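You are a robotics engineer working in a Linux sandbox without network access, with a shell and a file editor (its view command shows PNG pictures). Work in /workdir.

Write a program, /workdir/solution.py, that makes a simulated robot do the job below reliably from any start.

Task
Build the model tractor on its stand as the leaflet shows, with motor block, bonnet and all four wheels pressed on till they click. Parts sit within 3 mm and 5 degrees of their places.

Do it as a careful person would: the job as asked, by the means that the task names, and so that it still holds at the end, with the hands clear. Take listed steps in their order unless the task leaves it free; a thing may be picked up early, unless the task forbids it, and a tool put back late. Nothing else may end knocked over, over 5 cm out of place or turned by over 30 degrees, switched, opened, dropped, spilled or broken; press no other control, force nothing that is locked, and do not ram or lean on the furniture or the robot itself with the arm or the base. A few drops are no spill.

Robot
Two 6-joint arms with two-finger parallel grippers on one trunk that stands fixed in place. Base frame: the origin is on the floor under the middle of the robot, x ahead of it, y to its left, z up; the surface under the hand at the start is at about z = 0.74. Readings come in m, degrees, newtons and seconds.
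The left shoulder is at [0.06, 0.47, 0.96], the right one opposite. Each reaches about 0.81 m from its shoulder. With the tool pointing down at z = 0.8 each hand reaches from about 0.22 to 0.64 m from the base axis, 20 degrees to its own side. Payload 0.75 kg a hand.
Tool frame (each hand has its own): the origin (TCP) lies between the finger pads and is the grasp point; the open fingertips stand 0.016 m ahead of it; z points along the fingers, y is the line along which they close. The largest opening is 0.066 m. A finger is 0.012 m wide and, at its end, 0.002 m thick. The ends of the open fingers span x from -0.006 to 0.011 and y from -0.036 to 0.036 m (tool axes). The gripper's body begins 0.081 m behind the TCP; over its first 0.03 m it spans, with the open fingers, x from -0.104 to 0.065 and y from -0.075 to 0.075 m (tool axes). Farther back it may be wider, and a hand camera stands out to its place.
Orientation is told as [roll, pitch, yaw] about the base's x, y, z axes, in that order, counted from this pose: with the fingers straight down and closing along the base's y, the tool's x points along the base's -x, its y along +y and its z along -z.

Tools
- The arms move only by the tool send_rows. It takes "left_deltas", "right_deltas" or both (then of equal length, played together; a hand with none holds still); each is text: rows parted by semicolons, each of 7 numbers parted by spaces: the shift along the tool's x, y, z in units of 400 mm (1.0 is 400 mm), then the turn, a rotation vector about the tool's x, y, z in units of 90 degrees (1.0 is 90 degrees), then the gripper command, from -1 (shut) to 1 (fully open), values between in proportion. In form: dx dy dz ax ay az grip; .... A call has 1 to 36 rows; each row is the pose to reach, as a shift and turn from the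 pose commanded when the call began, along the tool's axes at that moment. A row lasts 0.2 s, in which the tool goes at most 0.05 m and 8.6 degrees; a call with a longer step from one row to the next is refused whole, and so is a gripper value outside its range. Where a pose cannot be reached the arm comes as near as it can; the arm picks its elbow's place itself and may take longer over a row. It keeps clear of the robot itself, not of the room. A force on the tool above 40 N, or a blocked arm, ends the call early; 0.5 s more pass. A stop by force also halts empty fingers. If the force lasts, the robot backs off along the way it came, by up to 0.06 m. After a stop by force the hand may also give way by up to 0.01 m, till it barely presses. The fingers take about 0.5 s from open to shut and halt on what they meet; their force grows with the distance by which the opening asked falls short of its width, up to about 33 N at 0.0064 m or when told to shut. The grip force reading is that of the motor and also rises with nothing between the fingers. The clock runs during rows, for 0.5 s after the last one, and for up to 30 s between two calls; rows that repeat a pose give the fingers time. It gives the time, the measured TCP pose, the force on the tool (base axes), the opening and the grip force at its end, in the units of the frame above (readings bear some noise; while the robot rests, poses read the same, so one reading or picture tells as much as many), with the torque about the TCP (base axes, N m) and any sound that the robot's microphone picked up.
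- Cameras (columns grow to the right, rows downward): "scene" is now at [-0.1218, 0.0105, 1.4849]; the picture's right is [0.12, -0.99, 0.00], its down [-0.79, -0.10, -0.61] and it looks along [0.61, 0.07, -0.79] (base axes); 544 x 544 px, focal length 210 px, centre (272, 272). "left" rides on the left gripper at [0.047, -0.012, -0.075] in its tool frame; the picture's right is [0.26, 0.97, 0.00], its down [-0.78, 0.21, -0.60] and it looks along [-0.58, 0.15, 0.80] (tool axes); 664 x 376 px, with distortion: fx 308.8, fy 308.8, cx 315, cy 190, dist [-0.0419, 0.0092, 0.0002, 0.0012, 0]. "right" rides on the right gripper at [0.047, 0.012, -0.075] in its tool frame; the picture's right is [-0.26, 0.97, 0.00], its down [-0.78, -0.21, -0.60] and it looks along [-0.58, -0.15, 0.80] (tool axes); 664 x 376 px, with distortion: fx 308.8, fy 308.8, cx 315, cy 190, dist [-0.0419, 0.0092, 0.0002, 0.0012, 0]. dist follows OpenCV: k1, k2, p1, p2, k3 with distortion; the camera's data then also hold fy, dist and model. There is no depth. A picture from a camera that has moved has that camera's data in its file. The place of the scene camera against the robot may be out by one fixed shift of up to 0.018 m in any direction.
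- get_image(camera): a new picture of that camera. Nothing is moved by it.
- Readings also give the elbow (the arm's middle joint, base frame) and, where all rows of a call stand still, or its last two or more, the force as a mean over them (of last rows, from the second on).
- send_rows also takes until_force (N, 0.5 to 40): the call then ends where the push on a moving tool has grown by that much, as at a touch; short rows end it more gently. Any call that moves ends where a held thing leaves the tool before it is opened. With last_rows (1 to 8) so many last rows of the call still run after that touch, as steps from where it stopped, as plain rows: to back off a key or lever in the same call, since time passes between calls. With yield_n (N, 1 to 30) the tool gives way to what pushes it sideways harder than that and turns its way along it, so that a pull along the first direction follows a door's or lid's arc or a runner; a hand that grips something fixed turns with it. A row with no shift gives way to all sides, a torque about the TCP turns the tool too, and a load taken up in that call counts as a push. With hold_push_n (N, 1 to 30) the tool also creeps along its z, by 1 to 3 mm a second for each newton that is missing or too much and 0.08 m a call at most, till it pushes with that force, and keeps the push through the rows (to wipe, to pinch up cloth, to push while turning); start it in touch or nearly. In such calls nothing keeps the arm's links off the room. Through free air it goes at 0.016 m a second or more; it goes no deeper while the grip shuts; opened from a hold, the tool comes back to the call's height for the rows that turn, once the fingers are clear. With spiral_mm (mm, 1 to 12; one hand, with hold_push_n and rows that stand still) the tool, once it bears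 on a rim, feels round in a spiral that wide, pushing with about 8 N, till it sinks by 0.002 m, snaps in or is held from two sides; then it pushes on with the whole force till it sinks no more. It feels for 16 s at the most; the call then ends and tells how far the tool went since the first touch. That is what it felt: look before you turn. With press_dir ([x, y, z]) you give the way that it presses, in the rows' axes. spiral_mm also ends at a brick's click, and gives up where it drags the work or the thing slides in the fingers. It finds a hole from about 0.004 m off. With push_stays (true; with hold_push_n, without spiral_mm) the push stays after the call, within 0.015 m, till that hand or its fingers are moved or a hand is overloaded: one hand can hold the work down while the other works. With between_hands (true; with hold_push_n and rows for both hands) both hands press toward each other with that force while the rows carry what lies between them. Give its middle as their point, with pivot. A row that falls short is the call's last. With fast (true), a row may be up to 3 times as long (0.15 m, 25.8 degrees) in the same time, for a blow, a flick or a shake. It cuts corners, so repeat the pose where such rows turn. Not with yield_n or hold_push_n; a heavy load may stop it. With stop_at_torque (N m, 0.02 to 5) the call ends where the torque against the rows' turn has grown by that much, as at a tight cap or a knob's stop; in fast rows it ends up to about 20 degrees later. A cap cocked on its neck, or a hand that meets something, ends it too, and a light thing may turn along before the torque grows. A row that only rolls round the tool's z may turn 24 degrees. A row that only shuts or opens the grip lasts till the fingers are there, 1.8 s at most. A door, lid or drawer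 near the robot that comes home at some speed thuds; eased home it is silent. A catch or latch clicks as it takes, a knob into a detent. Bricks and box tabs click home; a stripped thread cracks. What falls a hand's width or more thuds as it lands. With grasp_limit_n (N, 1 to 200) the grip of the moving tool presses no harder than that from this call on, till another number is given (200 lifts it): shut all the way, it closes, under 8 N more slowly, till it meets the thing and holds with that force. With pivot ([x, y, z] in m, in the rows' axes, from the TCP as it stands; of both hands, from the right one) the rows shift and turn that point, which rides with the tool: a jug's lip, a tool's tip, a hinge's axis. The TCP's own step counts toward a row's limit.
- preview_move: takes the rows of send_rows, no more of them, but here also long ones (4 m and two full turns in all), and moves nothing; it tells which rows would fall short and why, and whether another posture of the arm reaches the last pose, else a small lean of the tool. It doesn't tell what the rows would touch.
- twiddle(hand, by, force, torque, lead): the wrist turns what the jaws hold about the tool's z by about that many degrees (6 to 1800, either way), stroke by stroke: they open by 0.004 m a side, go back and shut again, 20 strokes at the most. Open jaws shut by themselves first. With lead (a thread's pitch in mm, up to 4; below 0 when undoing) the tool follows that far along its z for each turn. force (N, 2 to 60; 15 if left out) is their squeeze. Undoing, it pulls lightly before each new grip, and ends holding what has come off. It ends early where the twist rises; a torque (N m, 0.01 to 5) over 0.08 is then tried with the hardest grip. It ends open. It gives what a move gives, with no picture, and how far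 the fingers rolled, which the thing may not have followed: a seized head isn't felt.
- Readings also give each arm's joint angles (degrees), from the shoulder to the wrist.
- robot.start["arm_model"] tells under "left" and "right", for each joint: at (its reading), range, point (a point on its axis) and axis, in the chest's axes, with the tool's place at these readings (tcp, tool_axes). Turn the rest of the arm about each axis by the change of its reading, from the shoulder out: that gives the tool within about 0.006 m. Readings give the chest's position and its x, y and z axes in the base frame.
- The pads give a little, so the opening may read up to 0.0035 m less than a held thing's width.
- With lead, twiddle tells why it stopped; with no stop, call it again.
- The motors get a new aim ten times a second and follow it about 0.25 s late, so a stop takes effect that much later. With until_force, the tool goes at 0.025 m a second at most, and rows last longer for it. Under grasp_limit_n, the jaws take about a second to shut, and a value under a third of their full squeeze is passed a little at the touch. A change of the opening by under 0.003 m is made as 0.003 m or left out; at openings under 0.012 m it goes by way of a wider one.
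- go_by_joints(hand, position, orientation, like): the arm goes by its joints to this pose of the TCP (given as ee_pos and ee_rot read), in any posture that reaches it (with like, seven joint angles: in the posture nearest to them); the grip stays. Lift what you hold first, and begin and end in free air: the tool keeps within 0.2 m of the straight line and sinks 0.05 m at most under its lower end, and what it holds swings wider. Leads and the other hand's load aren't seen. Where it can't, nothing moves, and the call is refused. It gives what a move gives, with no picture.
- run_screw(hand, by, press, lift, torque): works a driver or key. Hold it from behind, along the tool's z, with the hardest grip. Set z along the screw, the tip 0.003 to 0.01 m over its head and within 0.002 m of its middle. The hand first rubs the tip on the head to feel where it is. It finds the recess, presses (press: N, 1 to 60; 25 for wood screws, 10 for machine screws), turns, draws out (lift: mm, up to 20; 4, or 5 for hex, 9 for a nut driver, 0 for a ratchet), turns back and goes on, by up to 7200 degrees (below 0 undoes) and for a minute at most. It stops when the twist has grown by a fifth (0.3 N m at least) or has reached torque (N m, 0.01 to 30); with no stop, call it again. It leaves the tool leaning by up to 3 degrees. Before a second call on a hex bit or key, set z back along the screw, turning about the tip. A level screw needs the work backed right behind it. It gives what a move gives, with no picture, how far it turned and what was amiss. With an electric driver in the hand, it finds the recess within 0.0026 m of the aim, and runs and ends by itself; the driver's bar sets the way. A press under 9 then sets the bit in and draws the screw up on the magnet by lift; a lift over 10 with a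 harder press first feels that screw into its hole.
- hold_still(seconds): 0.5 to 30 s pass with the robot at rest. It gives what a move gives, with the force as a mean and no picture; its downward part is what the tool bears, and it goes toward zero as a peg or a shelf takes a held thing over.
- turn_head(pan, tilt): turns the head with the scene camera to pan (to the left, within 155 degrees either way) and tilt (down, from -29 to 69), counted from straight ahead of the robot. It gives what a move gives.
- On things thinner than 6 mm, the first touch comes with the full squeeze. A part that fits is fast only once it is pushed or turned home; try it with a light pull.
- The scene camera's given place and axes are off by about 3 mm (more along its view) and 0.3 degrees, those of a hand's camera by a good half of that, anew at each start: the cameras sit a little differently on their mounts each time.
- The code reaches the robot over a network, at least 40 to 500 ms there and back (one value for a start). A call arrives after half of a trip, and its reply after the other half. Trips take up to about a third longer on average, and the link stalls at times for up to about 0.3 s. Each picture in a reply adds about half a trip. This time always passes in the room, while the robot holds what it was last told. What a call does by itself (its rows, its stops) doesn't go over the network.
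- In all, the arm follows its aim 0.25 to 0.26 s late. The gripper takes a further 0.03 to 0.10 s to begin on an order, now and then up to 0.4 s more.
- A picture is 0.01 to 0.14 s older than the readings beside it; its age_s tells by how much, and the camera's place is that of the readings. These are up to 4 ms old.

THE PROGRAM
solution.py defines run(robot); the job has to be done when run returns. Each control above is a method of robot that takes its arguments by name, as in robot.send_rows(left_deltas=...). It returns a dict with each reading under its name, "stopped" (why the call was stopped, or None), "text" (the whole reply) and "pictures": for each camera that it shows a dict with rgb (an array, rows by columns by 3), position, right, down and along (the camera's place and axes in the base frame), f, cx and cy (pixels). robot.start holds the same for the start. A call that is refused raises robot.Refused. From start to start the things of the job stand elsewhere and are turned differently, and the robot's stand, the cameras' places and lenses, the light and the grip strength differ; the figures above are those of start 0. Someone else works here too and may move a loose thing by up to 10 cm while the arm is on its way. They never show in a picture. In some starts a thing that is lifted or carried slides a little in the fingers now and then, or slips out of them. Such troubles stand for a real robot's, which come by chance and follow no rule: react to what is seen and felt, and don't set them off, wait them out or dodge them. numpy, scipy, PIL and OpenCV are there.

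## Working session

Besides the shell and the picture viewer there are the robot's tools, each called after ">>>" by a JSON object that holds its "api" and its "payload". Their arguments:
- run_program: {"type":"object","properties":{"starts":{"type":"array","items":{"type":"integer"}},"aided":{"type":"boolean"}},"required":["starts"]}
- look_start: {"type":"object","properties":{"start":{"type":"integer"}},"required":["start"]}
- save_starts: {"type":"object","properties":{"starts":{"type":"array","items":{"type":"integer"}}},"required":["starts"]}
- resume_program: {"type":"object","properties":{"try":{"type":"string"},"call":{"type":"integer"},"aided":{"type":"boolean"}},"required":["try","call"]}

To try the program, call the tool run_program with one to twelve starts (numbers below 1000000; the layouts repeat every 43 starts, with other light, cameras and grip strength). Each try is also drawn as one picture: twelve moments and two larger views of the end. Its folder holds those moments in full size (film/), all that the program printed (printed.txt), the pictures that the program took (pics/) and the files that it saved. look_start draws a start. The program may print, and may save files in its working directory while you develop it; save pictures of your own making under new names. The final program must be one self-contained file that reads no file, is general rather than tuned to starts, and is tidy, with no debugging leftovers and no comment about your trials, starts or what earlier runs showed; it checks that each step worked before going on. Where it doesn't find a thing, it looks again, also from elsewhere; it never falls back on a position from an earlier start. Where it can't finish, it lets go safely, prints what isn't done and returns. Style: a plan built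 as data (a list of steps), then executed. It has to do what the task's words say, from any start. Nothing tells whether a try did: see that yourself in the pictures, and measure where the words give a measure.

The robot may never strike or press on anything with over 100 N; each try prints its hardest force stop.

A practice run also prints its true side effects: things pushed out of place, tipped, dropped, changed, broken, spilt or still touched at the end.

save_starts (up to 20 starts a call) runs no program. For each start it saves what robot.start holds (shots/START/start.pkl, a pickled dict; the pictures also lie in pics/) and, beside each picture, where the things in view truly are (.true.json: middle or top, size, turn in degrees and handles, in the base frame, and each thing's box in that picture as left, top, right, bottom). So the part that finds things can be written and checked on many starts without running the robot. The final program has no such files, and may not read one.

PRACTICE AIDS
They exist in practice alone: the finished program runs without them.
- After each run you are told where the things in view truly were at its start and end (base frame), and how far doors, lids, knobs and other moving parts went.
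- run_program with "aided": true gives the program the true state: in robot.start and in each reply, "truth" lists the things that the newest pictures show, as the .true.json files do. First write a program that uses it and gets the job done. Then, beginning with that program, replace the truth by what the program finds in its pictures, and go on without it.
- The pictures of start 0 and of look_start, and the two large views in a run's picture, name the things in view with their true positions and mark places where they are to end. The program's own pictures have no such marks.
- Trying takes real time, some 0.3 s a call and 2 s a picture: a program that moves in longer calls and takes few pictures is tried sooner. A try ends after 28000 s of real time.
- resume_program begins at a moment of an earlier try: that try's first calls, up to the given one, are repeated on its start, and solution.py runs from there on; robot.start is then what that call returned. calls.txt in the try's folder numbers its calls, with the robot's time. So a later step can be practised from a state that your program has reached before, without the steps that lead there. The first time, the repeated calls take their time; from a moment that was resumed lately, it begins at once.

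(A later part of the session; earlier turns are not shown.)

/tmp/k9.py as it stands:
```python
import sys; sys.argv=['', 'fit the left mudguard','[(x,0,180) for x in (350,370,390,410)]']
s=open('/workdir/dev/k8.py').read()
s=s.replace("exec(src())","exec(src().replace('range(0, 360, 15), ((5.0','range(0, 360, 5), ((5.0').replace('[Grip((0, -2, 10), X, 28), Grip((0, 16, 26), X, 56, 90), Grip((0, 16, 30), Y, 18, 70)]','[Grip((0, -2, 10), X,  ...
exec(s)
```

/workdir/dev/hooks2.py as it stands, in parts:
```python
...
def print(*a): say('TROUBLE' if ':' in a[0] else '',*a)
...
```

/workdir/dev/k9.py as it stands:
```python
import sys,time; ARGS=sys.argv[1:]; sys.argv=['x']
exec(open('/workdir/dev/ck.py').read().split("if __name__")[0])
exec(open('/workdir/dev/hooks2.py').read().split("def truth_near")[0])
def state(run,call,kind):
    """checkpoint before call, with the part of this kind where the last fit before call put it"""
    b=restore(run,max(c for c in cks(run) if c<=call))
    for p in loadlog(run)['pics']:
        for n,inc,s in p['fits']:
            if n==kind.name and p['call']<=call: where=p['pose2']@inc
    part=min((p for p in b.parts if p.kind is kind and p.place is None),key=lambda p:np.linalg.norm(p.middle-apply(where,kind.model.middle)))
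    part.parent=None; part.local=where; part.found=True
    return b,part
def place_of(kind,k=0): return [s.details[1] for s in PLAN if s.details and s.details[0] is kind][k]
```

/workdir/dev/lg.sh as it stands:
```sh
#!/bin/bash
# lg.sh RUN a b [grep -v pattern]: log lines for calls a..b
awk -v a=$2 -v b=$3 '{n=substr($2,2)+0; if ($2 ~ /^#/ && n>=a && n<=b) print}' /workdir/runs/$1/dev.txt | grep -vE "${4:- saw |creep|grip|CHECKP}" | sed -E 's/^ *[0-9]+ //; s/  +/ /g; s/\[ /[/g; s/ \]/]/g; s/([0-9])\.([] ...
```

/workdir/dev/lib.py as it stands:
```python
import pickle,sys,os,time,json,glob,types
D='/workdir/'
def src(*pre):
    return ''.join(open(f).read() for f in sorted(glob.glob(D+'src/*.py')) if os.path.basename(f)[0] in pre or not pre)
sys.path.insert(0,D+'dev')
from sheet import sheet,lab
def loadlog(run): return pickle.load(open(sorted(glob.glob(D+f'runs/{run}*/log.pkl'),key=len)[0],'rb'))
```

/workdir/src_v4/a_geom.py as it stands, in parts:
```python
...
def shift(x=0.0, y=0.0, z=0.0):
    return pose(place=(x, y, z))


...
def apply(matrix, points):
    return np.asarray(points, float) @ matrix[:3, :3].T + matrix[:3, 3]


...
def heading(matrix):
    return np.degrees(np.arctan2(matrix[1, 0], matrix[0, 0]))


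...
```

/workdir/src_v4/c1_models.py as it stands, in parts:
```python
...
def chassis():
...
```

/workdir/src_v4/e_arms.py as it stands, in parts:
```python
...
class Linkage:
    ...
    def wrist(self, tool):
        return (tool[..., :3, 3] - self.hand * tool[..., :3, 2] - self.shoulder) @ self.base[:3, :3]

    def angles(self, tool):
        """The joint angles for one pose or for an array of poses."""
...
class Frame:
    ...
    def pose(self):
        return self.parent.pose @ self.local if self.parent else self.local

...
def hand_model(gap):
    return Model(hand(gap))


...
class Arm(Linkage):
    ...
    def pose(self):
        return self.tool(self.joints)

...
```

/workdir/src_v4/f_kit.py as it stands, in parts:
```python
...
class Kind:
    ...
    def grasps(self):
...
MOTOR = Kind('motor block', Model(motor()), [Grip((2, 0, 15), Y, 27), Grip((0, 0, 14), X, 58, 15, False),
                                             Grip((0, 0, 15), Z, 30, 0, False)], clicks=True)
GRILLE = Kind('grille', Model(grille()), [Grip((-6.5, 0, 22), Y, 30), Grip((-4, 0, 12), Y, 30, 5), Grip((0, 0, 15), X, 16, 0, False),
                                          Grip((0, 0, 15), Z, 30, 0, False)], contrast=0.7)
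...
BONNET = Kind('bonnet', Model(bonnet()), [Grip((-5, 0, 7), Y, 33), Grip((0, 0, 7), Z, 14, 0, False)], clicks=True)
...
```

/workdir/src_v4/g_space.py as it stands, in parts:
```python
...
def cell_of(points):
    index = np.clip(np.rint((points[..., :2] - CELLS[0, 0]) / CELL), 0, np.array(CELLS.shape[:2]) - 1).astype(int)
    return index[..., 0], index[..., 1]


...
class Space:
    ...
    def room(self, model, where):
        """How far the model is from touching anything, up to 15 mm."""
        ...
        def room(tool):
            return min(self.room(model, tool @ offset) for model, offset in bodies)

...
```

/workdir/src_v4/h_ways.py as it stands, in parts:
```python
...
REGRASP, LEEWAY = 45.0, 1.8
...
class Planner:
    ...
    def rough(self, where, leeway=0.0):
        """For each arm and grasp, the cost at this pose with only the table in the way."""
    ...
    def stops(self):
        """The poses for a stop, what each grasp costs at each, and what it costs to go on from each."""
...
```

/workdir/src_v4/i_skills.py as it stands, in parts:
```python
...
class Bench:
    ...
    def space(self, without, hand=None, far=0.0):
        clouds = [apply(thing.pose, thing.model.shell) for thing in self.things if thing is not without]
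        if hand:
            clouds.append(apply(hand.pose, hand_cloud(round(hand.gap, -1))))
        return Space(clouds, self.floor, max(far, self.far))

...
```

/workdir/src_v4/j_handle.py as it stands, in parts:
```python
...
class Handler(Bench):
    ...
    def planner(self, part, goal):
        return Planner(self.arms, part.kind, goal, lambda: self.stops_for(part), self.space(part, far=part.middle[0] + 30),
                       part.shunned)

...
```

View /workdir/v/m.png

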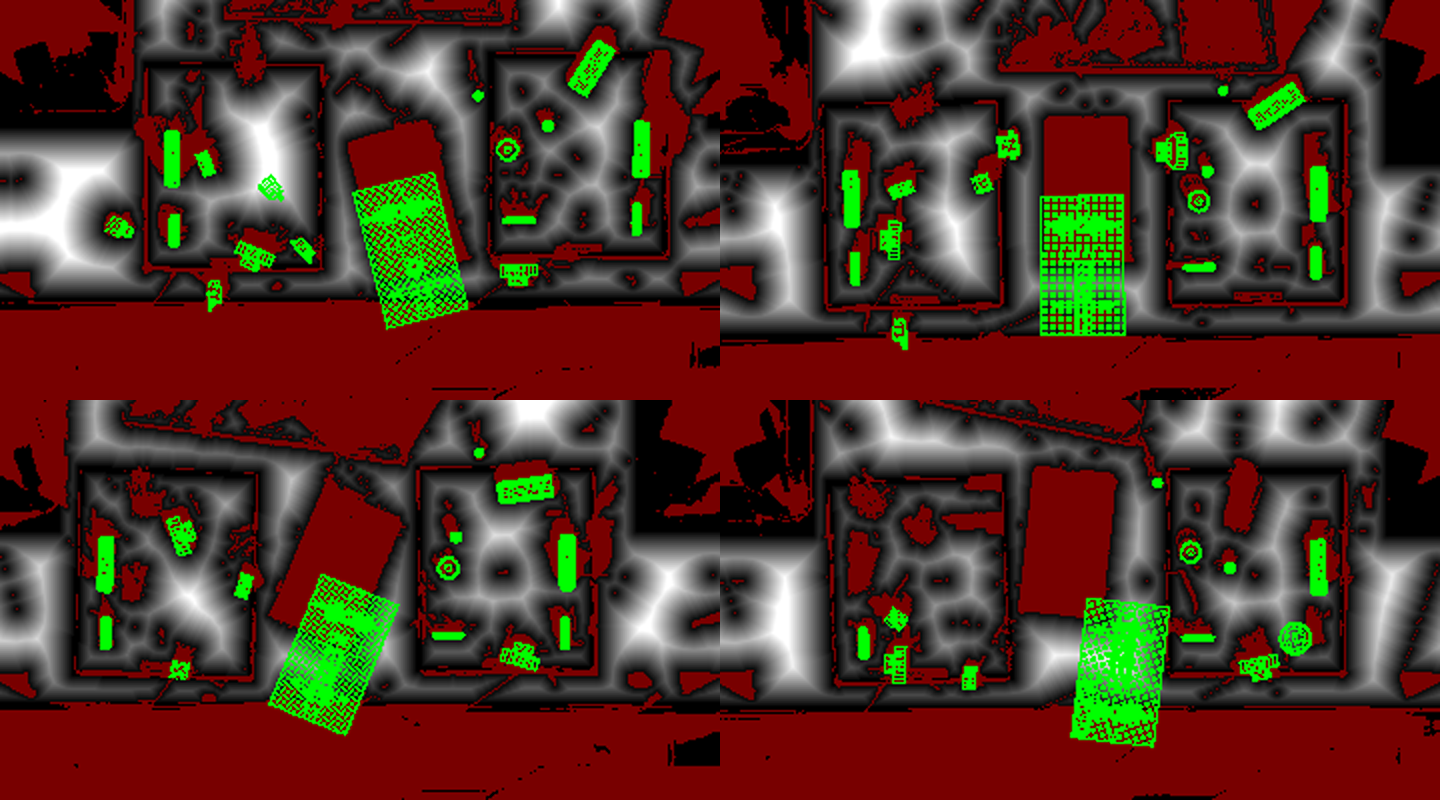

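```bash
cd /workdir; export OMP_NUM_THREADS=1 OPENBLAS_NUM_THREADS=1; sed -n 1,75p src/h_search.py; cat > /tmp/k.py <<'E'
exec(open('/workdir/dev/k9.py').read())
def why(arm,tool):
    q=arm.angles(tool); st=np.linalg.norm(arm.wrist(tool)); c=apply(tool,arm.BULK)
    return 'q%s str%.0f plat%.0f'%(np.degrees(q).round(),arm.upper+arm.fore-9-st,np.maximum(c[:,0]-190,c[:,2]-900).min())
for run,call,kind,side in (('015_start33',143,MOTOR,0),('015_start4',310,BONNET,1)):
    b,part=state(run,call,kind); arm=b.arms[side]; goal=b.chassis.pose@place_of(kind)
    print(run,b.chassis.pose[:3,3],heading(b.chassis.pose),np.degrees(arm.lowest),np.degrees(arm.highest))
    for g in kind.grasps:
        t=goal@g.tool
        if g.builds and g.cost==0 and t[2,2]<-.8: print(' goal',t[:3,2],t[:3,0],why(arm,t),why(arm,shift(z=30)@t).split(']')[1])
    if kind is BONNET:
      for g in kind.grasps:
        t=part.pose@g.tool
        if g.builds and g.cost==5 and t[2,2]<-.6 and t[1,2]>0: print(' pick',t[:3,2],t[:3,0],why(arm,t),apply(t,hand_model(41).extremes)[:,2].min().round())
b,part=state('015_start5',140,GRILLE); pl=b.planner(part,b.chassis.pose@place_of(GRILLE)); r=pl.rough(part.pose,LEEWAY)
print(part.pose.round(1)); c=cell_of(part.middle); print((b.floor[c[0]-12:c[0]+13:3,c[1]-12:c[1]+13:3]-740).astype(int))
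for i in np.flatnonzero(np.isfinite(r[0])):
    g=GRILLE.grasps[i]; t=part.pose@g.tool; h=hand_model(g.width+8); cs=apply(t,h.corners)
    print(g.width,g.cost,t[:3,2],t[:3,1],'room %.1f floor %.1f'%(pl.space.room(h,t),(cs[:,2]-b.floor[cell_of(cs)]).min()),'onward %.0f'%pl.stops[2][0,i])
E
python3 /tmp/k.py
```

```text
# ---------------------------------------------------------------- finding the parts


def from_above(picture, height):
    """The pixel of each cell of the table at this height, and which cells the picture shows."""
    points = apply(inverse(picture.pose), np.dstack([CELLS, np.full(CELLS.shape[:2], height)]))
    pixels = picture.project(points)
    distance = np.linalg.norm(points, axis=2)
    shown = picture.shows(pixels, distance + 150) & (points[..., 2] > 0.6 * distance) & (distance < 450)
    shown &= picture.pose[2, 3] - height > 0.5 * distance
    return np.where(shown[..., None], pixels, 0).astype(np.float32), shown


def blurred(image, sigma):
    return cv2.GaussianBlur(image.astype(np.float32), (0, 0), sigma)


def corner_strength(picture):
    """High where sharp edges of several directions lie close together, as on a part and not on a shadow or a rim."""
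    field = edge_field(np.log(picture.rgb + 40), 0.2) * cv2.erode(np.isinf(picture.blocked).astype(np.float32), np.ones((7, 7)))[..., None]
    strength = np.linalg.norm(field, axis=2)
    return blurred(strength ** 2, 9) - np.linalg.norm(blurred(field * strength[..., None], 9), axis=2)


class Ground:
    """The table from above: where it is bare, where the boards lie, and where a part may be set down."""

    def __init__(self):
        self.seen, self.bare, self.wood, self.plain = np.zeros((4, *CELLS.shape[:2]), np.float32)

    def add(self, picture):
        pixels, shown = from_above(picture, (TABLE + BOARD) / 2)
        tones = picture.tones(picture.sample(pixels))
        bare, wood = (likeness(cv2.blur(tones, (2, 2)), COLOUR_NAMES.index(name)) > 0.12 for name in ('table', 'wood'))
        even = abs(tones[..., 0] - cv2.medianBlur(tones[..., 0], 5)) < 0.1
        for tally, cells in ((self.seen, True), (self.bare, bare), (self.wood, wood), (self.plain, (bare | wood) & even)):
            tally += shown & cells

    def most(self, tally, share=0.5):
        return (tally > share * self.seen).astype(np.uint8)

    @property
    def front(self):
        """The x of the table's near edge."""
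        share = (self.bare + self.wood).sum(1) / (self.seen.sum(1) + 30)
        return CELLS[np.argmax(np.convolve(share > 0.5, np.ones(5))[4:] == 5), 0, 0] + CELL

    @property
    def boards(self):
        """The cells that the boards cover, with their rims."""
        wood = cv2.morphologyEx(self.most(self.wood), cv2.MORPH_OPEN, np.ones((7, 7)))
        outlines = cv2.findContours(wood, cv2.RETR_EXTERNAL, cv2.CHAIN_APPROX_SIMPLE)[0]
        boards = np.zeros_like(wood)
        for outline in sorted(outlines, key=cv2.contourArea)[-2:]:
            cv2.fillConvexPoly(boards, np.rint(cv2.boxPoints(cv2.minAreaRect(outline))).astype(np.int32), 1)
        return cv2.dilate(boards, None) > 0

    def heights(self):
        """How low a hand may go over each cell. It stays high over the far corners, which are no part of the job."""
        boards = self.boards
        across = CELLS[0, boards.any(0), 1]
        outside = (CELLS[..., 1] > across.max(initial=300) + 20) | (CELLS[..., 1] < across.min(initial=-300) - 60)
        return np.where(outside & (CELLS[..., 0] > self.front + 255), TABLE + 100, np.where(boards, BOARD, TABLE))

    def level_room(self):
        """For each cell, how far the plain ground of one height reaches round it."""
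        plain = self.most(self.plain, 0.6) & (CELLS[..., 0] > self.front) & (self.heights() < TABLE + 50)
        boards = self.boards
        levels = (~boards, cv2.erode(boards.astype(np.uint8), np.ones((7, 7))))
        return sum(cv2.distanceTransform(plain & level, cv2.DIST_L2, 5) for level in levels) * CELL


def candidates(pictures, kind, front, count):
015_start33 [383.  -77.4 739.8] -165.75341544311195 [-175.  -182.8   -9.2 -175.  -105.  -174.9] [175.   -8.8 166.8 175.  126.  175.1]
 goal [-0.5 -0.1 -0.9] [ 0.8  0.2 -0.5] q[  53.   -4.    0.   28.  105. -108.] str-68 plat112  str-70 plat112
 goal [-0.5 -0.1 -0.9] [-0.8 -0.2  0.5] q[ 53.  -4.   0.  28. 105.  71.] str-69 plat142  str-72 plat142
 goal [-0.3 -0.1 -1. ] [ 0.9  0.2 -0.3] q[  57.   -6.    0.   14.  100. -107.] str-51 plat79  str-55 plat79
 goal [-0.3 -0.1 -1. ] [-0.9 -0.2  0.3] q[ 57.  -6.   0.  14. 100.  73.] str-53 plat119  str-57 plat119
 goal [ 0.  0. -1.] [1.  0.2 0. ] q[  62.   -7.    0.   -0.   96. -104.] str-37 plat53  str-41 plat53
 goal [ 0.  0. -1.] [-1.  -0.2 -0. ] q[61. -7.  0. -0. 96. 76.] str-38 plat99  str-42 plat99
 goal [ 0.3  0.1 -1. ] [0.9 0.2 0.3] q[  67.   -6.    0.  -15.   93. -100.] str-25 plat33  str-29 plat33
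 goal [ 0.3  0.1 -1. ] [-0.9 -0.2 -0.3] q[ 66.  -6.   0. -15.  93.  79.] str-26 plat75  str-30 plat75
 goal [ 0.5  0.1 -0.9] [0.8 0.2 0.5] q[ 71.  -4.   0. -30.  91. -96.] str-17 plat14  str-20 plat22
 goal [ 0.5  0.1 -0.9] [-0.8 -0.2 -0.5] q[ 71.  -4.   0. -30.  91.  84.] str-18 plat51  str-21 plat57
015_start4 [376.2  37.7 739.8] 157.9061743940721 [-175.  -182.8   -9.2 -175.  -105.1 -175.1] [175.   -8.8 166.8 175.  125.9 174.9]
 goal [-0.5  0.2 -0.9] [ 0.8 -0.3 -0.5] q[-51.  -7.   0. -29. 104. 102.] str-24 plat102  str-27 plat108
 goal [-0.5  0.2 -0.9] [-0.8  0.3  0.5] q[-51.  -6.   0. -29. 104. -78.] str-25 plat132  str-29 plat132
 goal [-0.2  0.1 -1. ] [ 0.9 -0.4 -0.3] q[-56.  -9.   0. -14. 101. 100.] str-13 plat71  str-18 plat91
 goal [-0.2  0.1 -1. ] [-0.9  0.4  0.3] q[-55.  -8.   0. -14. 101. -80.] str-14 plat110  str-19 plat110
 goal [-0.  0. -1.] [ 0.9 -0.4 -0. ] q[-61. -15.  12.   1.  93.  97.] str-5 plat46  str-11 plat65
 goal [-0.  0. -1.] [-0.9  0.4  0. ] q[-61. -15.  11.   1.  93. -83.] str-6 plat91  str-11 plat91
 goal [ 0.2 -0.1 -1. ] [ 0.9 -0.4  0.3] q[-66. -18.  20.  16.  88.  91.] str-0 plat27  str-5 plat33
 goal [ 0.2 -0.1 -1. ] [-0.9  0.4 -0.3] q[-66. -18.  19.  16.  88. -88.] str-1 plat68  str-6 plat68
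 goal [ 0.5 -0.2 -0.9] [ 0.8 -0.3  0.5] q[-71. -17.  22.  31.  87.  85.] str2 plat17  str-2 plat17
 goal [ 0.5 -0.2 -0.9] [-0.8  0.3 -0.5] q[-71. -17.  22.  31.  87. -95.] str2 plat51  str-2 plat51
 pick [-0.1  0.7 -0.7] [ 0.1 -0.7 -0.7] q[ -7. -10.  26. -43.  78. 102.] str6 plat361 755.0
 pick [-0.1  0.7 -0.7] [-0.1  0.7  0.7] q[ -7.  -9.  25. -43.  78. -77.] str6 plat362 755.0
 pick [-0.1  0.5 -0.9] [ 0.1 -0.9 -0.5] q[-12. -13.  26. -28.  76.  93.] str7 plat358 756.0
 pick [-0.1  0.5 -0.9] [-0.1  0.9  0.5] q[-11. -13.  26. -28.  75. -86.] str7 plat358 756.0
 pick [-0.   0.2 -1. ] [ 0.1 -1.  -0.2] q[-17. -12.  20. -12.  79.  83.] str1 plat354 757.0
 pick [-0.   0.2 -1. ] [-0.1  1.   0.2] q[-17. -12.  21. -12.  78. -96.] str2 plat355 757.0
[[  0.   -1.    0.1 538.4]
 [ -0.   -0.1  -1.  120.9]
 [  1.    0.   -0.  746.9]
 [  0.    0.    0.    1. ]]
[[0 0 0 0 0 9 9 9 9]
 [0 0 0 0 0 9 9 9 9]
 [0 0 0 0 0 9 9 9 9]
 [0 0 0 0 0 9 9 9 9]
 [0 0 0 0 0 9 9 9 9]
 [0 0 0 0 0 9 9 9 9]
 [0 0 0 0 0 9 9 9 9]
 [0 0 0 0 0 9 9 9 9]
 [0 0 0 0 0 9 9 9 9]]
30 10 [ 0.  -0.3 -1. ] [-1.  -0.1  0. ] room -7.5 floor -7.5 onward inf
30 20 [ 0.  -0.3 -1. ] [-1.  -0.1  0. ] room -2.7 floor -2.7 onward inf
30 20 [ 0.  -0.3 -1. ] [ 1.   0.1 -0. ] room -2.7 floor -2.7 onward inf
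30 10 [ 0.  -0.5 -0.9] [-1.  -0.1  0. ] room -8.7 floor -8.7 onward inf
30 20 [ 0.  -0.5 -0.9] [-1.  -0.1  0. ] room -4.4 floor -4.4 onward 236
30 10 [ 0.  -0.5 -0.9] [ 1.   0.1 -0. ] room -8.7 floor -8.7 onward inf
30 20 [ 0.  -0.5 -0.9] [ 1.   0.1 -0. ] room -4.4 floor -4.4 onward inf
30 10 [ 0.1 -0.7 -0.7] [ 1.   0.1 -0. ] room -9.8 floor -9.8 onward 227
30 20 [ 0.1 -0.7 -0.7] [ 1.   0.1 -0. ] room -6.2 floor -6.2 onward 227
30 0 [ 0.3  0.  -1. ] [ 0.1 -1.  -0. ] room -8.2 floor -8.2 onward inf
30 5 [ 0.3  0.  -1. ] [ 0.1 -1.  -0. ] room -3.4 floor -3.4 onward inf
30 15 [ 0.3  0.  -1. ] [ 0.1 -1.  -0. ] room 1.4 floor 1.4 onward inf
30 0 [ 0.3  0.  -1. ] [-0.1  1.   0. ] room -8.2 floor -8.2 onward inf
30 5 [ 0.3  0.  -1. ] [-0.1  1.   0. ] room -3.4 floor -3.4 onward inf
30 15 [ 0.3  0.  -1. ] [-0.1  1.   0. ] room 1.4 floor 1.4 onward inf
30 0 [ 0.5  0.  -0.9] [ 0.1 -1.  -0. ] room -9.0 floor -9.0 onward inf
30 5 [ 0.5  0.  -0.9] [ 0.1 -1.  -0. ] room -4.6 floor -4.6 onward inf
30 15 [ 0.5  0.  -0.9] [ 0.1 -1.  -0. ] room -2.1 floor -0.3 onward inf
30 0 [ 0.5  0.  -0.9] [-0.1  1.   0. ] room -9.0 floor -9.0 onward inf
30 5 [ 0.5  0.  -0.9] [-0.1  1.   0. ] room -4.6 floor -4.6 onward inf
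30 15 [ 0.5  0.  -0.9] [-0.1  1.   0. ] room -0.3 floor -0.3 onward inf
30 15 [ 0.7  0.1 -0.7] [ 0.1 -1.  -0. ] room -10.7 floor -7.5 onward inf
30 0 [ 0.7  0.1 -0.7] [-0.1  1.   0. ] room -9.2 floor -9.2 onward inf
30 5 [ 0.7  0.1 -0.7] [-0.1  1.   0. ] room -5.6 floor -5.6 onward inf
30 15 [ 0.7  0.1 -0.7] [-0.1  1.   0. ] room -5.6 floor -2.1 onward inf
```

```bash
cd /workdir; grep -h "^ *[0-9]* #[0-9]* stand " runs/015_start*/dev.txt | sed -E 's/^ *[0-9]+ //; s/  +/ /g' | cut -c1-120 | uniq | head -16; for s in 4 28; do dev/lg.sh 015_start$s 155 161 "xx" | grep "grip 0"; done; echo; dev/lg.sh 015_start12 690 990 "CHECKP|creep|grip|saw|ways|f.push|f.feel|inspect|refind" 170 | sed -E 's/ F \[.*//; s/stopped in row.*hand\)//' | head -90
```

```text
#57 stand [419.06 -9.08 739.96] -179.92 -> [358. 0.92 739.96] front 208.0
#57 stand [418.62 32.18 739.92] -5.91 -> [352. 32.18 739.92] front 253.0
#57 stand [420.7 37.33 739.92] -179.17 -> [358. -2.67 739.92] front 208.0
#57 stand [385.47 -7.85 739.91] -89.23 -> [385.47 -7.85 739.91] front 205.0
#57 stand [412.79 35.74 739.94] -179.93 -> [352. -4.26 739.94] front 202.0
#57 stand [541.25 16.06 739.94] -6.03 -> [372. -33.94 739.94] front 298.0
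#57 stand [455.21 -73.09 739.95] -164.82 -> [378. -73.09 739.95] front 310.0
#57 stand [477.51 33.53 739.94] -166.12 -> [363. 43.53 739.94] front 295.0
#66 stand [477.3 33.43 739.99] -166.02 -> [363. 43.43 739.99] front 295.0
#75 stand [477.5 33.22 739.99] -166.0 -> [363. 43.22 739.99] front 295.0
#59 stand [359.55 48.27 739.95] 177.4 -> [359.55 48.27 739.95] front 211.0
#57 stand [506.54 33.73 739.93] 157.18 -> [372. 33.73 739.93] front 304.0
#57 stand [470.51 -13.02 739.95] -179.35 -> [358. -3.02 739.95] front 256.0
#57 stand [468.63 -2.16 739.92] 171.36 -> [372. 7.84 739.92] front 304.0
#159 grip 0 gap 40.8 27.9
#157 grip 0 gap 40.7 31.8

#693 < pick Hold(10 left w34 tcp[375 252 772] z[0.02 0.01 -1] x[-1 -0.1 -0] inpart z[-0 0 -1] y[0 1 -0] p[7 0 22])
#699 < pick ballast@[369 254 757] tilt1 yaw3
#701 FITTING ballast left z [0.01 -0.01 -1] x [1 -0 0]
#703 f.watch True [-1.3 -0.6 27.2] r[0 0.7 0.2]
#708 >> the left tool went since the first touch: [0.0079, -0.0041, -0.0079] | : it sank and bears again, or is held from two sides; the comm
#709 f.engage True [-10.7 7.6 -1.3] r[0.6 0.1 0.1]
#712 f.watch True [-12.7 10.2 -0.2] r[1.2 0.4 0.4]
#712 f.slide_on False [-12.7 10.2 -0.2] r[1.2 0.4 0.4]
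#714 f.watch True [-11.3 11.1 21.6] r[1.3 0.6 0.5]
#718 f.witness True [-13.2 12 27.5] r[1.7 0.7 0.4]
#723 >> the left tool went since the first touch: [-0.0016, 0.002, 0.0001]
#724 f.engage False [-0.7 2.4 7.8] r[1.3 0.6 -0.3]
#726 f.watch True [0.5 3.4 23.1] r[1 -0.7 -0.3]
#729 f.witness True [-1.2 3.7 27] r[1.5 -0.5 -0.2]
#734 >> the left tool went since the first touch: [0.0108, -0.0027, -0.0079] | : it sank and bears again, or is held from two sides; the comm
#735 f.engage True [-12.4 3.8 -0.7] r[0.3 -0.3 0]
#738 f.watch True [-12.3 4.5 -0.2] r[0 -1 -0]
#738 f.slide_on False [-12.3 4.5 -0.2] r[0 -1 -0]
#740 f.watch True [-11.4 5.1 23.1] r[0 -1.3 -0]
#743 f.witness True [-12.9 5.7 26.4] r[0.5 -1.1 -0.1]
#748 >> the left tool went since the first touch: [0.0114, 0.004, -0.0079] | : it sank and bears again, or is held from two sides; the comman
#749 f.engage True [-13.6 -3.4 -0.5] r[0.5 -0.1 0.1]
#752 f.watch True [-13.4 -2.7 -0.1] r[0.6 -0.3 0.3]
#752 f.slide_on False [-13.4 -2.7 -0.1] r[0.6 -0.3 0.3]
#753 < stop Hold(68 left w34 tcp[377 330 771] z[-0.02 0.01 -1] x[-1 0 0] inpart z[-0 0 -1] y[0 1 0] p[7 -0 22])
#760 < put ballast@[370 331 756] tilt0 yaw0
#760 TROUBLE fit the ballast: the ballast does not go on
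#767 < pick Hold(17 left w34 tcp[367 330 777] z[0.02 0.02 -1] x[1 0 0] inpart z[-0 -0 -1] y[-0 -1 -0] p[-3 0 27])
#773 < pick ballast@[369 333 757] tilt1 yaw0
#775 FITTING ballast left z [0.02 0.01 -1] x [1 -0 0]
#777 f.watch True [-2.4 -2.8 25.8] r[0.1 -0.6 -0.1]
#782 >> the left tool went since the first touch: [-0.0001, -0.0016, -0.0072] | : it sank and bears again, or is held from two sides; the com
#783 f.engage True [-0.4 -0.2 -0.3] r[-0 0.2 0.1]
#786 f.watch True [-0.7 -0.6 -1.1] r[-0.2 -0.2 -0]
#786 f.slide_on True [-0.7 -0.6 -1.1] r[-0.2 -0.2 -0]
#789 < sits True ballast@[437 45 805] tilt0 yaw-1 TRUE[2 -1 0] tilt0 yaw-1
#789 ===== 11 fit the seat
#794 < pick Hold(0 left w30 tcp[416 229 776] z[-0.01 -0 -1] x[-0.6 0.8 -0] inpart z[0 0 -1] y[0 -1 0] p[-5 0 27])
#800 < pick seat@[413 231 765] tilt1 yaw126
#802 FITTING seat left z [-0.02 0.01 -1] x [1 -0 -0]
#804 f.watch True [-2.3 0.1 27.7] r[-0.3 -0.3 0.3]
#809 f.engage True [0.6 0.3 -1] r[-0 -0.1 0.1]
#812 f.watch True [-2.4 0.4 -0] r[0.1 7.7 0.1]
#812 f.slide_on True [-2.4 0.4 -0] r[0.1 7.7 0.1]
#815 < sits True seat@[288 47 836] tilt0 yaw-0 TRUE[3 1 1] tilt0 yaw-1
#815 ===== 12 fit the left mudguard
#820 < pick Hold(18 left w28 tcp[301 251 776] z[0.01 0.28 -0.96] x[-0 -1 -0.3] inpart z[-0 0.3 -1] y[-1 -0 -0] p[0 -2 27])
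#826 < pick mudguard@[301 262 767] tilt1 yaw-3
#828 FITTING mudguard left z [0.01 0.28 -0.96] x [-0 -1 -0.3]
#830 f.watch True [-2.3 -0.8 28.9] r[0.4 0.3 -0.3]
#835 >> the left tool went since the first touch: [0.0101, 0.0037, -0.0001]
#836 f.engage False [10.6 4.4 8.3] r[-0 -0.2 -2.8]
#838 f.watch True [10.7 4.7 23.3] r[0.1 -0.3 -2.9]
#840 NOT SEEN right mudguard
#841 f.witness False [11.8 3.3 25] r[-0.3 -0.3 -3.1]
#846 f.engage True [0.5 -2.9 0] r[-0.4 -0.2 0.1]
#849 NOT SEEN left chassis
#849 f.watch False [-0.1 -2.6 0.4] r[-0.1 0.2 0.3]
#849 f.slide_on True [-0.1 -2.6 0.4] r[-0.1 0.2 0.3]
#855 < sits True mudguard@[290 83 839] tilt2 yaw-0 TRUE[2 -2 -2] tilt0 yaw-1
#855 ===== 13 fit the right mudguard
#860 < pick Hold(41 right w28 tcp[327 -225 775] z[-0.19 -0.03 -0.98] x[-1 -0.2 0.2] inpart z[0 0.2 -1] y[1 -0 -0] p[-0 -6 26])
#866 < pick mudguard@[311 -229 768] tilt1 yaw99
#868 FITTING mudguard right z [-0.02 -0.17 -0.98] x [-0 -1 0.2]
#870 f.watch True [-7.4 6.4 28.6] r[0.7 -0.3 -0.5]
#875 >> the right tool went since the first touch: [-0.0016, 0.0023, -0.0108] | : it sank and bears again, or is held from two sides; the co
#876 f.engage False [8.2 -6.4 10.6] r[0.5 -0.4 0.4]
#878 NOT SEEN right chassis
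#878 f.watch False [14.3 -9.4 29.3] r[14.8 -1.2 1.9]
#880 NOT SEEN left mudguard
#881 f.witness False [15.5 -9.9 30.7] r[14.5 -1.1 2]
#881 < stop Hold(134 right w28 tcp[310 -385 764] z[0.01 0.1 -1] x[-0 -1 -0.1] inpart z[-0 -0.1 -1] y[1 -0 -0] p[0 -5 24])
#888 < put mudguard@[311 -398 758] tilt0 yaw-180
#888 TROUBLE fit the right mudguard: the chassis is not where it was
#898 < pick Hold(73 right w28 tcp[311 -383 766] z[0 -0.19 -0.98] x[-0 -1 0.2] inpart z[-0 0.2 -1] y[1 -0 0] p[0 -6 26])
#904 < pick mudguard@[310 -399 759] tilt1 yaw180
#906 FITTING mudguard right z [-0.01 -0.17 -0.99] x [-0 -1 0.2]
#908 f.watch True [2.5 -2.3 30.7] r[-0.4 -0.1 0.2]
#913 >> the right tool went since the first touch: [-0.0011, 0.002, -0.007] | : it sank and bears again, or is held from two sides; the comm
#914 f.engage True [-0.2 -2.5 2.8] r[-1 1.2 -0.3]
#917 f.watch True [-0.2 -2.7 2.3] r[-1.1 1.6 -0.1]
#917 f.slide_on True [-0.2 -2.7 2.3] r[-1.1 1.6 -0.1]
#923 < sits False mudguard@[289 15 839] tilt0 yaw179 TRUE[2 0 -2] tilt0 yaw178
#923 TROUBLE fit the right mudguard: the mudguard does not sit on its place
#925 NOT SEEN left chassis
#927 < pick Hold(35 left w28 tcp[290 24 847] z[-0.02 -0.26 -0.97] x[0 1 -0.3] inpart z[-0 0.3 -1] y[-1 -0 -0] p[-0 -2 27])
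#933 < pick mudguard@[290 14 839] tilt0 yaw178
#935 FITTING mudguard left z [-0.01 -0.26 -0.97] x [0 1 -0.3]
#937 f.watch True [-1.6 1.9 28.1] r[0 0 0.1]
#942 >> the left tool went since the first touch: [-0.0095, 0.0002, 0.0008]
```

```bash
cd /workdir; cat > dev/sp.py <<'E'
import re,glob,sys,numpy as np
rows=[]
for f in sorted(glob.glob(f'/workdir/runs/{sys.argv[1]}_start*/dev.txt')):
    s=f.split('start')[1].split('/')[0]; kind=arm=None; first=None; creep=''
    for l in open(f):
        if 'FITTING' in l: m=re.search(r'FITTING (.*) (left|right) z',l); kind,arm=m.groups()
        v=lambda l:np.array(re.search(r'\[([^\]]*)\]',l).group(1).split(),float)
        if 'f.feel' in l and 'spiral' not in l: first=v(l); sp=None; went=None
        if 'went since' in l: went=np.array(re.search(r'\[([^\]]*)\]',l).group(1).split(','),float)*1000
        if 'f.feel spiral' in l: sp=v(l)
        if 'f.engage' in l and first is not None: rows.append((s,l.split()[1],kind,arm[0],first,sp,went)); first=None
print(len(rows),'direct',sum(r[5] is None for r in rows))
for r in sorted(rows,key=lambda r:r[2]):
    if r[5] is not None: print(r[0],r[1],r[2][:7],r[3],r[4].round(1).tolist(),r[5].round(1).tolist(),None if r[6] is None else r[6].round().astype(int).tolist())
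E
python3 dev/sp.py 015 | tr -d ',' | sed 's/\.0\b//g'
```

```text
114 direct 42
12 #709 ballast l [-2.7 3.5 7.1] [-10.4 7.3 -1.2] [8 -4 -8]
12 #724 ballast l [-2 3.6 7.4] [-0.1 2 7.7] [-2 2 0]
12 #735 ballast l [-1.7 0.8 7.8] [-12 3.3 -0.6] [11 -3 -8]
12 #749 ballast l [-2.5 0.7 7.7] [-13.4 -3.7 -0.4] [11 4 -8]
12 #783 ballast l [-0.3 1.6 6.6] [-0.3 -0.2 -0.3] [0 -2 -7]
0 #205 bonnet r [0.2 -1 10.1] [1.7 -0 1.8] [-1 -1 -8]
26 #263 bonnet r [1.4 1.6 11.3] [8.2 1.2 8.7] [-1 -7 -2]
26 #275 bonnet r [0.6 -0 9.7] [-0.2 -0.7 7.3] [-1 1 -2]
26 #286 bonnet r [0.9 0.3 9.2] [-1.6 1.2 6.8] [1 3 -2]
26 #297 bonnet r [-0.5 0.7 10.1] [6.9 1 7.6] [0 -8 -3]
28 #283 bonnet r [0 1.3 10.5] [-3.3 4 10.2] [3 -3 0]
28 #295 bonnet r [-1 -0.9 9.4] [-2.8 4.2 8.8] [2 -5 -1]
28 #306 bonnet r [-1.1 -0.6 9.4] [-0.2 -6 6.8] [-1 6 -3]
28 #317 bonnet r [-0.7 -0.7 9.4] [-1 -2.7 7.2] [1 2 -2]
28 #348 bonnet r [-0.7 0.2 10.6] [2.9 -1 4.8] [-3 1 -6]
3 #224 bonnet r [0.9 -0.6 4.5] [0.5 -0.6 3.9] [-1 0 -1]
5 #235 bonnet r [-1.2 -2.4 10.6] [0.4 -1.1 2.2] [-1 -2 -8]
9 #218 bonnet r [2.4 -1.5 9.2] [2 -0.4 2.5] [0 -1 -7]
12 #207 dash l [0.8 -0.3 5.5] [0.7 -0.4 -0.5] [0 0 0]
19 #193 dash l [-1.9 2.4 8.3] [0.5 1.2 0.4] [-2 2 -8]
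26 #212 dash l [3.6 0.8 8.1] [0.4 -0.7 0] [-2 3 -8]
5 #204 dash l [0.4 0.8 5.9] [1.1 0.5 -0.8] [0 1 -7]
9 #187 dash l [-2.4 3 8.4] [1.7 -0.5 0.4] [-4 4 -8]
12 #602 front w r [2.2 0.2 10.8] [6.4 -8.2 9.2] [4 2 -8]
12 #621 front w r [-0.1 0.1 9.3] [-0.4 0.6 2.9] [0 6 0]
3 #519 front w r [1.2 2.1 8.8] [1 -0.7 -2.9] [-1 -12 -3]
0 #148 grille l [-1.5 -0.9 6.4] [0.9 0.2 -1.1] [-3 0 -8]
12 #166 grille l [4.4 -4.8 6.9] [16.7 1.6 -1] [13 5 -8]
12 #180 grille l [0.8 -2.7 7.4] [-0.4 0.2 -0.2] [-1 3 -8]
19 #166 grille l [1.1 0 7.2] [-0.4 1.2 -0.7] [2 -1 -8]
26 #144 grille l [3.9 1.3 8.5] [8.1 1.5 0.7] [0 -4 -8]
26 #158 grille l [4.5 6.1 7.8] [9.8 8.8 -0.2] [3 -5 -8]
26 #172 grille l [5.9 2.2 8.3] [10.1 2 0.2] [0 -4 -8]
9 #147 grille l [2.1 4 7] [1.2 -0.3 -0.4] [1 4 -7]
0 #118 motor b l [-1.6 2.4 8.4] [0.7 0.2 1.1] [-2 3 -7]
12 #137 motor b l [2.6 0.5 8.4] [-0.9 -0.1 1.5] [-4 0 -7]
26 #115 motor b l [-0.1 0.6 7.8] [-0.5 -0.2 1.7] [-1 1 -6]
28 #137 motor b l [-0.5 1.6 8.7] [0.8 0.4 2.1] [-1 1 -7]
3 #141 motor b l [3.1 -3.9 9.6] [-0.9 0.1 2.6] [-3 4 -7]
4 #141 motor b l [-0.7 -0.4 7.6] [-0.1 -0.4 1.7] [0 0 -6]
5 #122 motor b l [0 0.1 6.3] [-0.1 0.3 1.2] [0 0 0]
9 #118 motor b l [0.5 0.4 7.7] [1.4 0.8 2] [-1 0 0]
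12 #836 mudguar l [0.5 0.5 8.1] [10.6 4.5 8.3] [10 4 0]
12 #876 mudguar r [6.4 -4.4 21.7] [8.1 -6.8 10.8] [-2 2 -11]
12 #914 mudguar r [-1.1 -0.7 9.9] [-0.3 -2.7 2.8] [-1 2 -7]
12 #943 mudguar l [-3.5 1.3 26] [6.1 1.1 26.8] [-10 0 1]
12 #955 mudguar l [0.9 1.6 27.3] [13.2 1.2 27.2] [-12 0 0]
12 #966 mudguar l [1.2 1.4 27.8] [14.2 1 27.3] [-13 0 0]
12 #977 mudguar l [1.8 1.6 28] [13.6 1.4 27.5] [-12 0 0]
0 #244 rear wh r [-0 1.1 15.2] [-0.2 0.6 1.9] [0 14 0]
12 #300 rear wh l [0.7 -0.1 14.6] [1 0.1 0.4] [-2 -14 1]
12 #413 rear wh r [-0.2 0.9 15.5] [-0.3 1 2.2] [-1 13 0]
12 #467 rear wh r [0.3 0.1 15.3] [0 0 1.9] [0 13 0]
19 #262 rear wh r [0 -0.2 15] [-0.2 -0.9 1.3] [0 13 0]
26 #384 rear wh l [-1.1 1.5 14.1] [-0.7 1.3 5.2] [-10 0 0]
26 #476 rear wh r [0.7 0.1 15.2] [0.1 0.1 1.5] [15 2 1]
26 #524 rear wh r [-1.5 -6.2 16.4] [-6.1 -9.2 12.5] [7 2 5]
26 #570 rear wh r [2 -3 16.7] [0.5 -7.7 12.8] [7 4 3]
26 #588 rear wh r [0.5 -1.1 15.1] [-0.1 -0.2 7] [10 -2 1]
26 #606 rear wh r [0.4 -1.1 15.8] [-0.2 -0 7.7] [11 -2 1]
26 #624 rear wh r [0.2 -0.6 15.3] [-0.3 -1.7 3.4] [13 0 1]
3 #281 rear wh l [-1.7 -0.1 16.3] [-0.7 0.3 1.3] [-2 -15 1]
3 #461 rear wh r [0.9 -0.1 17.3] [1.4 1.5 2.1] [2 15 -1]
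38 #309 rear wh r [0.5 1.2 15.9] [0.5 -0.3 2.7] [0 13 1]
38 #365 rear wh r [0.3 0.9 16.7] [0.1 0 3] [0 15 0]
4 #364 rear wh r [0.1 -1.1 17.2] [3.5 0.9 17.8] [4 3 -3]
4 #383 rear wh r [0 0.2 16] [-1.1 0.1 1] [6 14 1]
4 #494 rear wh r [0.1 2.1 17.2] [-0.6 4.1 17.8] [3 3 0]
4 #513 rear wh r [-0.2 0.6 17.6] [-7.1 1.3 16.1] [5 4 6]
4 #532 rear wh r [-0.1 0.9 17.2] [3.2 4.4 17.7] [2 2 -4]
4 #551 rear wh r [1.7 1 17.4] [0.4 3.3 17.7] [2 1 0]
5 #276 rear wh r [1.3 -0.8 16.1] [1.1 -0.3 2.3] [0 14 1]
```

```bash
cd /workdir; export OMP_NUM_THREADS=1 OPENBLAS_NUM_THREADS=1; dev/lg.sh 015_start12 868 878 "CHECKP|grip|ways|f.push|inspect|refind" 170 | cut -c1-120;  dev/lg.sh 015_start12 927 948 "CHECKP|ways|f.push|inspect|refind" 170 | cut -c1-130; python3 dev/ov.py 015_start12 '[870,878,880,919,935,937,945,947]' 3 600; cat dev/x6.py
```

```text
#868 saw r mudguard 0.65 242 [0.1 0.6 -0.1] [0.1 1 -0.3]
#868 FITTING mudguard right z [-0.02 -0.17 -0.98] x [-0 -1 0.2]
#870 saw r mudguard 0.62 244 [0 -0 0.7] [0.7 -0.2 -0]
#870 saw r chassis 0.35 797 [0.2 -0.1 0.5] [0 -0.1 -0.3]
#870 f.watch True [-7.4 6.4 28.6] r[0.7 -0.3 -0.5] F [-4 -14 6] 
#871 creep [8.2 -3.2 6.8] 0.8
#872 creep [9.1 -0.2 10.9] 1.1
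#874 f.feel [6.4 -4.4 21.7] r[0.3 -0.1 0.5] F [-5 -13 6] 
#875 >> the right tool went since the first touch: [-0.0016, 0.0023, -0.0108] | stopped in row 10 (right hand): it sank 
#875 f.feel spiral_mm [8.1 -6.8 10.8] r[0.4 -0.4 0.5] F [-0 -1 4] 
#876 f.engage False [8.2 -6.4 10.6] r[0.5 -0.4 0.4] F [-5 -14 2] 
#878 saw r mudguard 0.34 298 [-0.4 -0.1 3.7] [14.8 -1.2 0.9]
#878 NOT SEEN right chassis
#878 f.watch False [14.3 -9.4 29.3] r[14.8 -1.2 1.9] F [-3 -5 -4] 
#927 saw l chassis 0.33 1281 [-0.3 -1.8 -1.1] [0 0.1 -0]
#927 < pick Hold(35 left w28 tcp[290 24 847] z[-0.02 -0.26 -0.97] x[0 1 -0.3] inpart z[-0 0.3 -1] y[-1 -0 -0] p[-0 -2 27])
#929 saw l mudguard 0.54 136 [-0.5 -1.5 -0.1] [-0.4 0.1 -0.2]
#930 creep [0.2 0.3 -1.9] 0.2
#931 creep [0.9 1.1 -0.4] 0.4
#933 grip 0 gap 26.9 25.7
#933 < pick mudguard@[290 14 839] tilt0 yaw178
#935 saw l mudguard 0.57 183 [-0 0.3 -0.6] [0.1 0.4 0.4]
#935 FITTING mudguard left z [-0.01 -0.26 -0.97] x [0 1 -0.3]
#937 saw l mudguard 0.57 179 [0 -0 0] [-0.1 0.1 0.2]
#937 saw l chassis 0.26 788 [-0.2 0.7 0.4] [0 -0.1 -0.2]
#937 f.watch True [-1.6 1.9 28.1] r[0 0 0.1] F [-4 7 3] 
#938 creep [4.5 -1.7 7.1] 0.8
#939 creep [6 -1.9 13.6] 1.6
#941 f.feel [-3.5 1.3 26] r[0.8 0.2 0.2] F [-0 2 5] 
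#942 >> the left tool went since the first touch: [-0.0095, 0.0002, 0.0008]
#942 f.feel spiral_mm [6.1 1.1 26.8] r[0.2 -0.1 -0.3] F [1 -2 4] 
#943 f.engage False [6.1 1 26.7] r[0.2 -0.1 -0.3] F [-2 4 5] 
#945 saw l mudguard 0.6 182 [-0.2 -0.4 1.9] [2.2 -3 -0.9]
#945 saw l chassis 0.26 786 [-0.3 0.2 0.4] [-0 -0.1 0]
#945 f.watch True [6.8 2 28.3] r[2.4 -3.1 -1.1] F [2 -2 6] 
#946 grip 66.0 gap 66.0 0.1
#948 saw r chassis 0.38 654 [0 0.1 -0.2] [-0 -0 0.1]
#948 saw r mudguard 0.26 101 [0.5 -0.1 -0.1] [0.2 0.1 -0.1]
Builder.spot=quick_spot
ATTEMPTS=2
RNG=np.random.default_rng(int(time.time()*1000)%100000)
def spiral(f,width,force):
    arm=f.arm
    for c in (11,4): f.bench.creep(arm,f.tool_at(f.tip+c))
    f.bench.move(arm,[f.tool_at(f.tip+0.5)],3.0)
    say('    before',offs(f)); t=LOG['t']
    d=-f.way@arm.pose[:3,:3]
    f.rig.play(arm,[arm.aim]*2,hold_push_n=force,spiral_mm=width,press_dir=[float(x) for x in d])
    say('    after',offs(f),'dt',LOG['t']-t,'F',np.round(LOG['last'][arm.name+'_ft_force']))
    arm.lose_aim(); f.rig.resync(arm); say('    resynced',offs(f),arm.aim_exact)
    return f.height<=f.tip-2.5
_co=Fitting.carry_out
def trials(f):
    b=f.bench; b.park(f.helper); b.travel(f.arm,f.tool_at(f.tip+20)); place=f.place
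    checkpoint((b,f),'hover')
    for mag,width,force in ((0,4,4),(2,4,4),(3,5,4),(2,4,8),(3.5,6,8)):
        if f.clicked: break
        f.watch(); a=RNG.uniform(0,6.28); f.place=place@shift(mag*np.cos(a),mag*np.sin(a),0)
        ok=spiral(f,width,force); f.place=place
        say('TRIAL',f.part.kind.name,mag,width,force,ok,offs(f))
        if not f.clicked: f.draw_back()
    if not f.clicked: _co(f)
Fitting.carry_out=trials
run=guarded(lambda r: dev_run(r,last=4))
```

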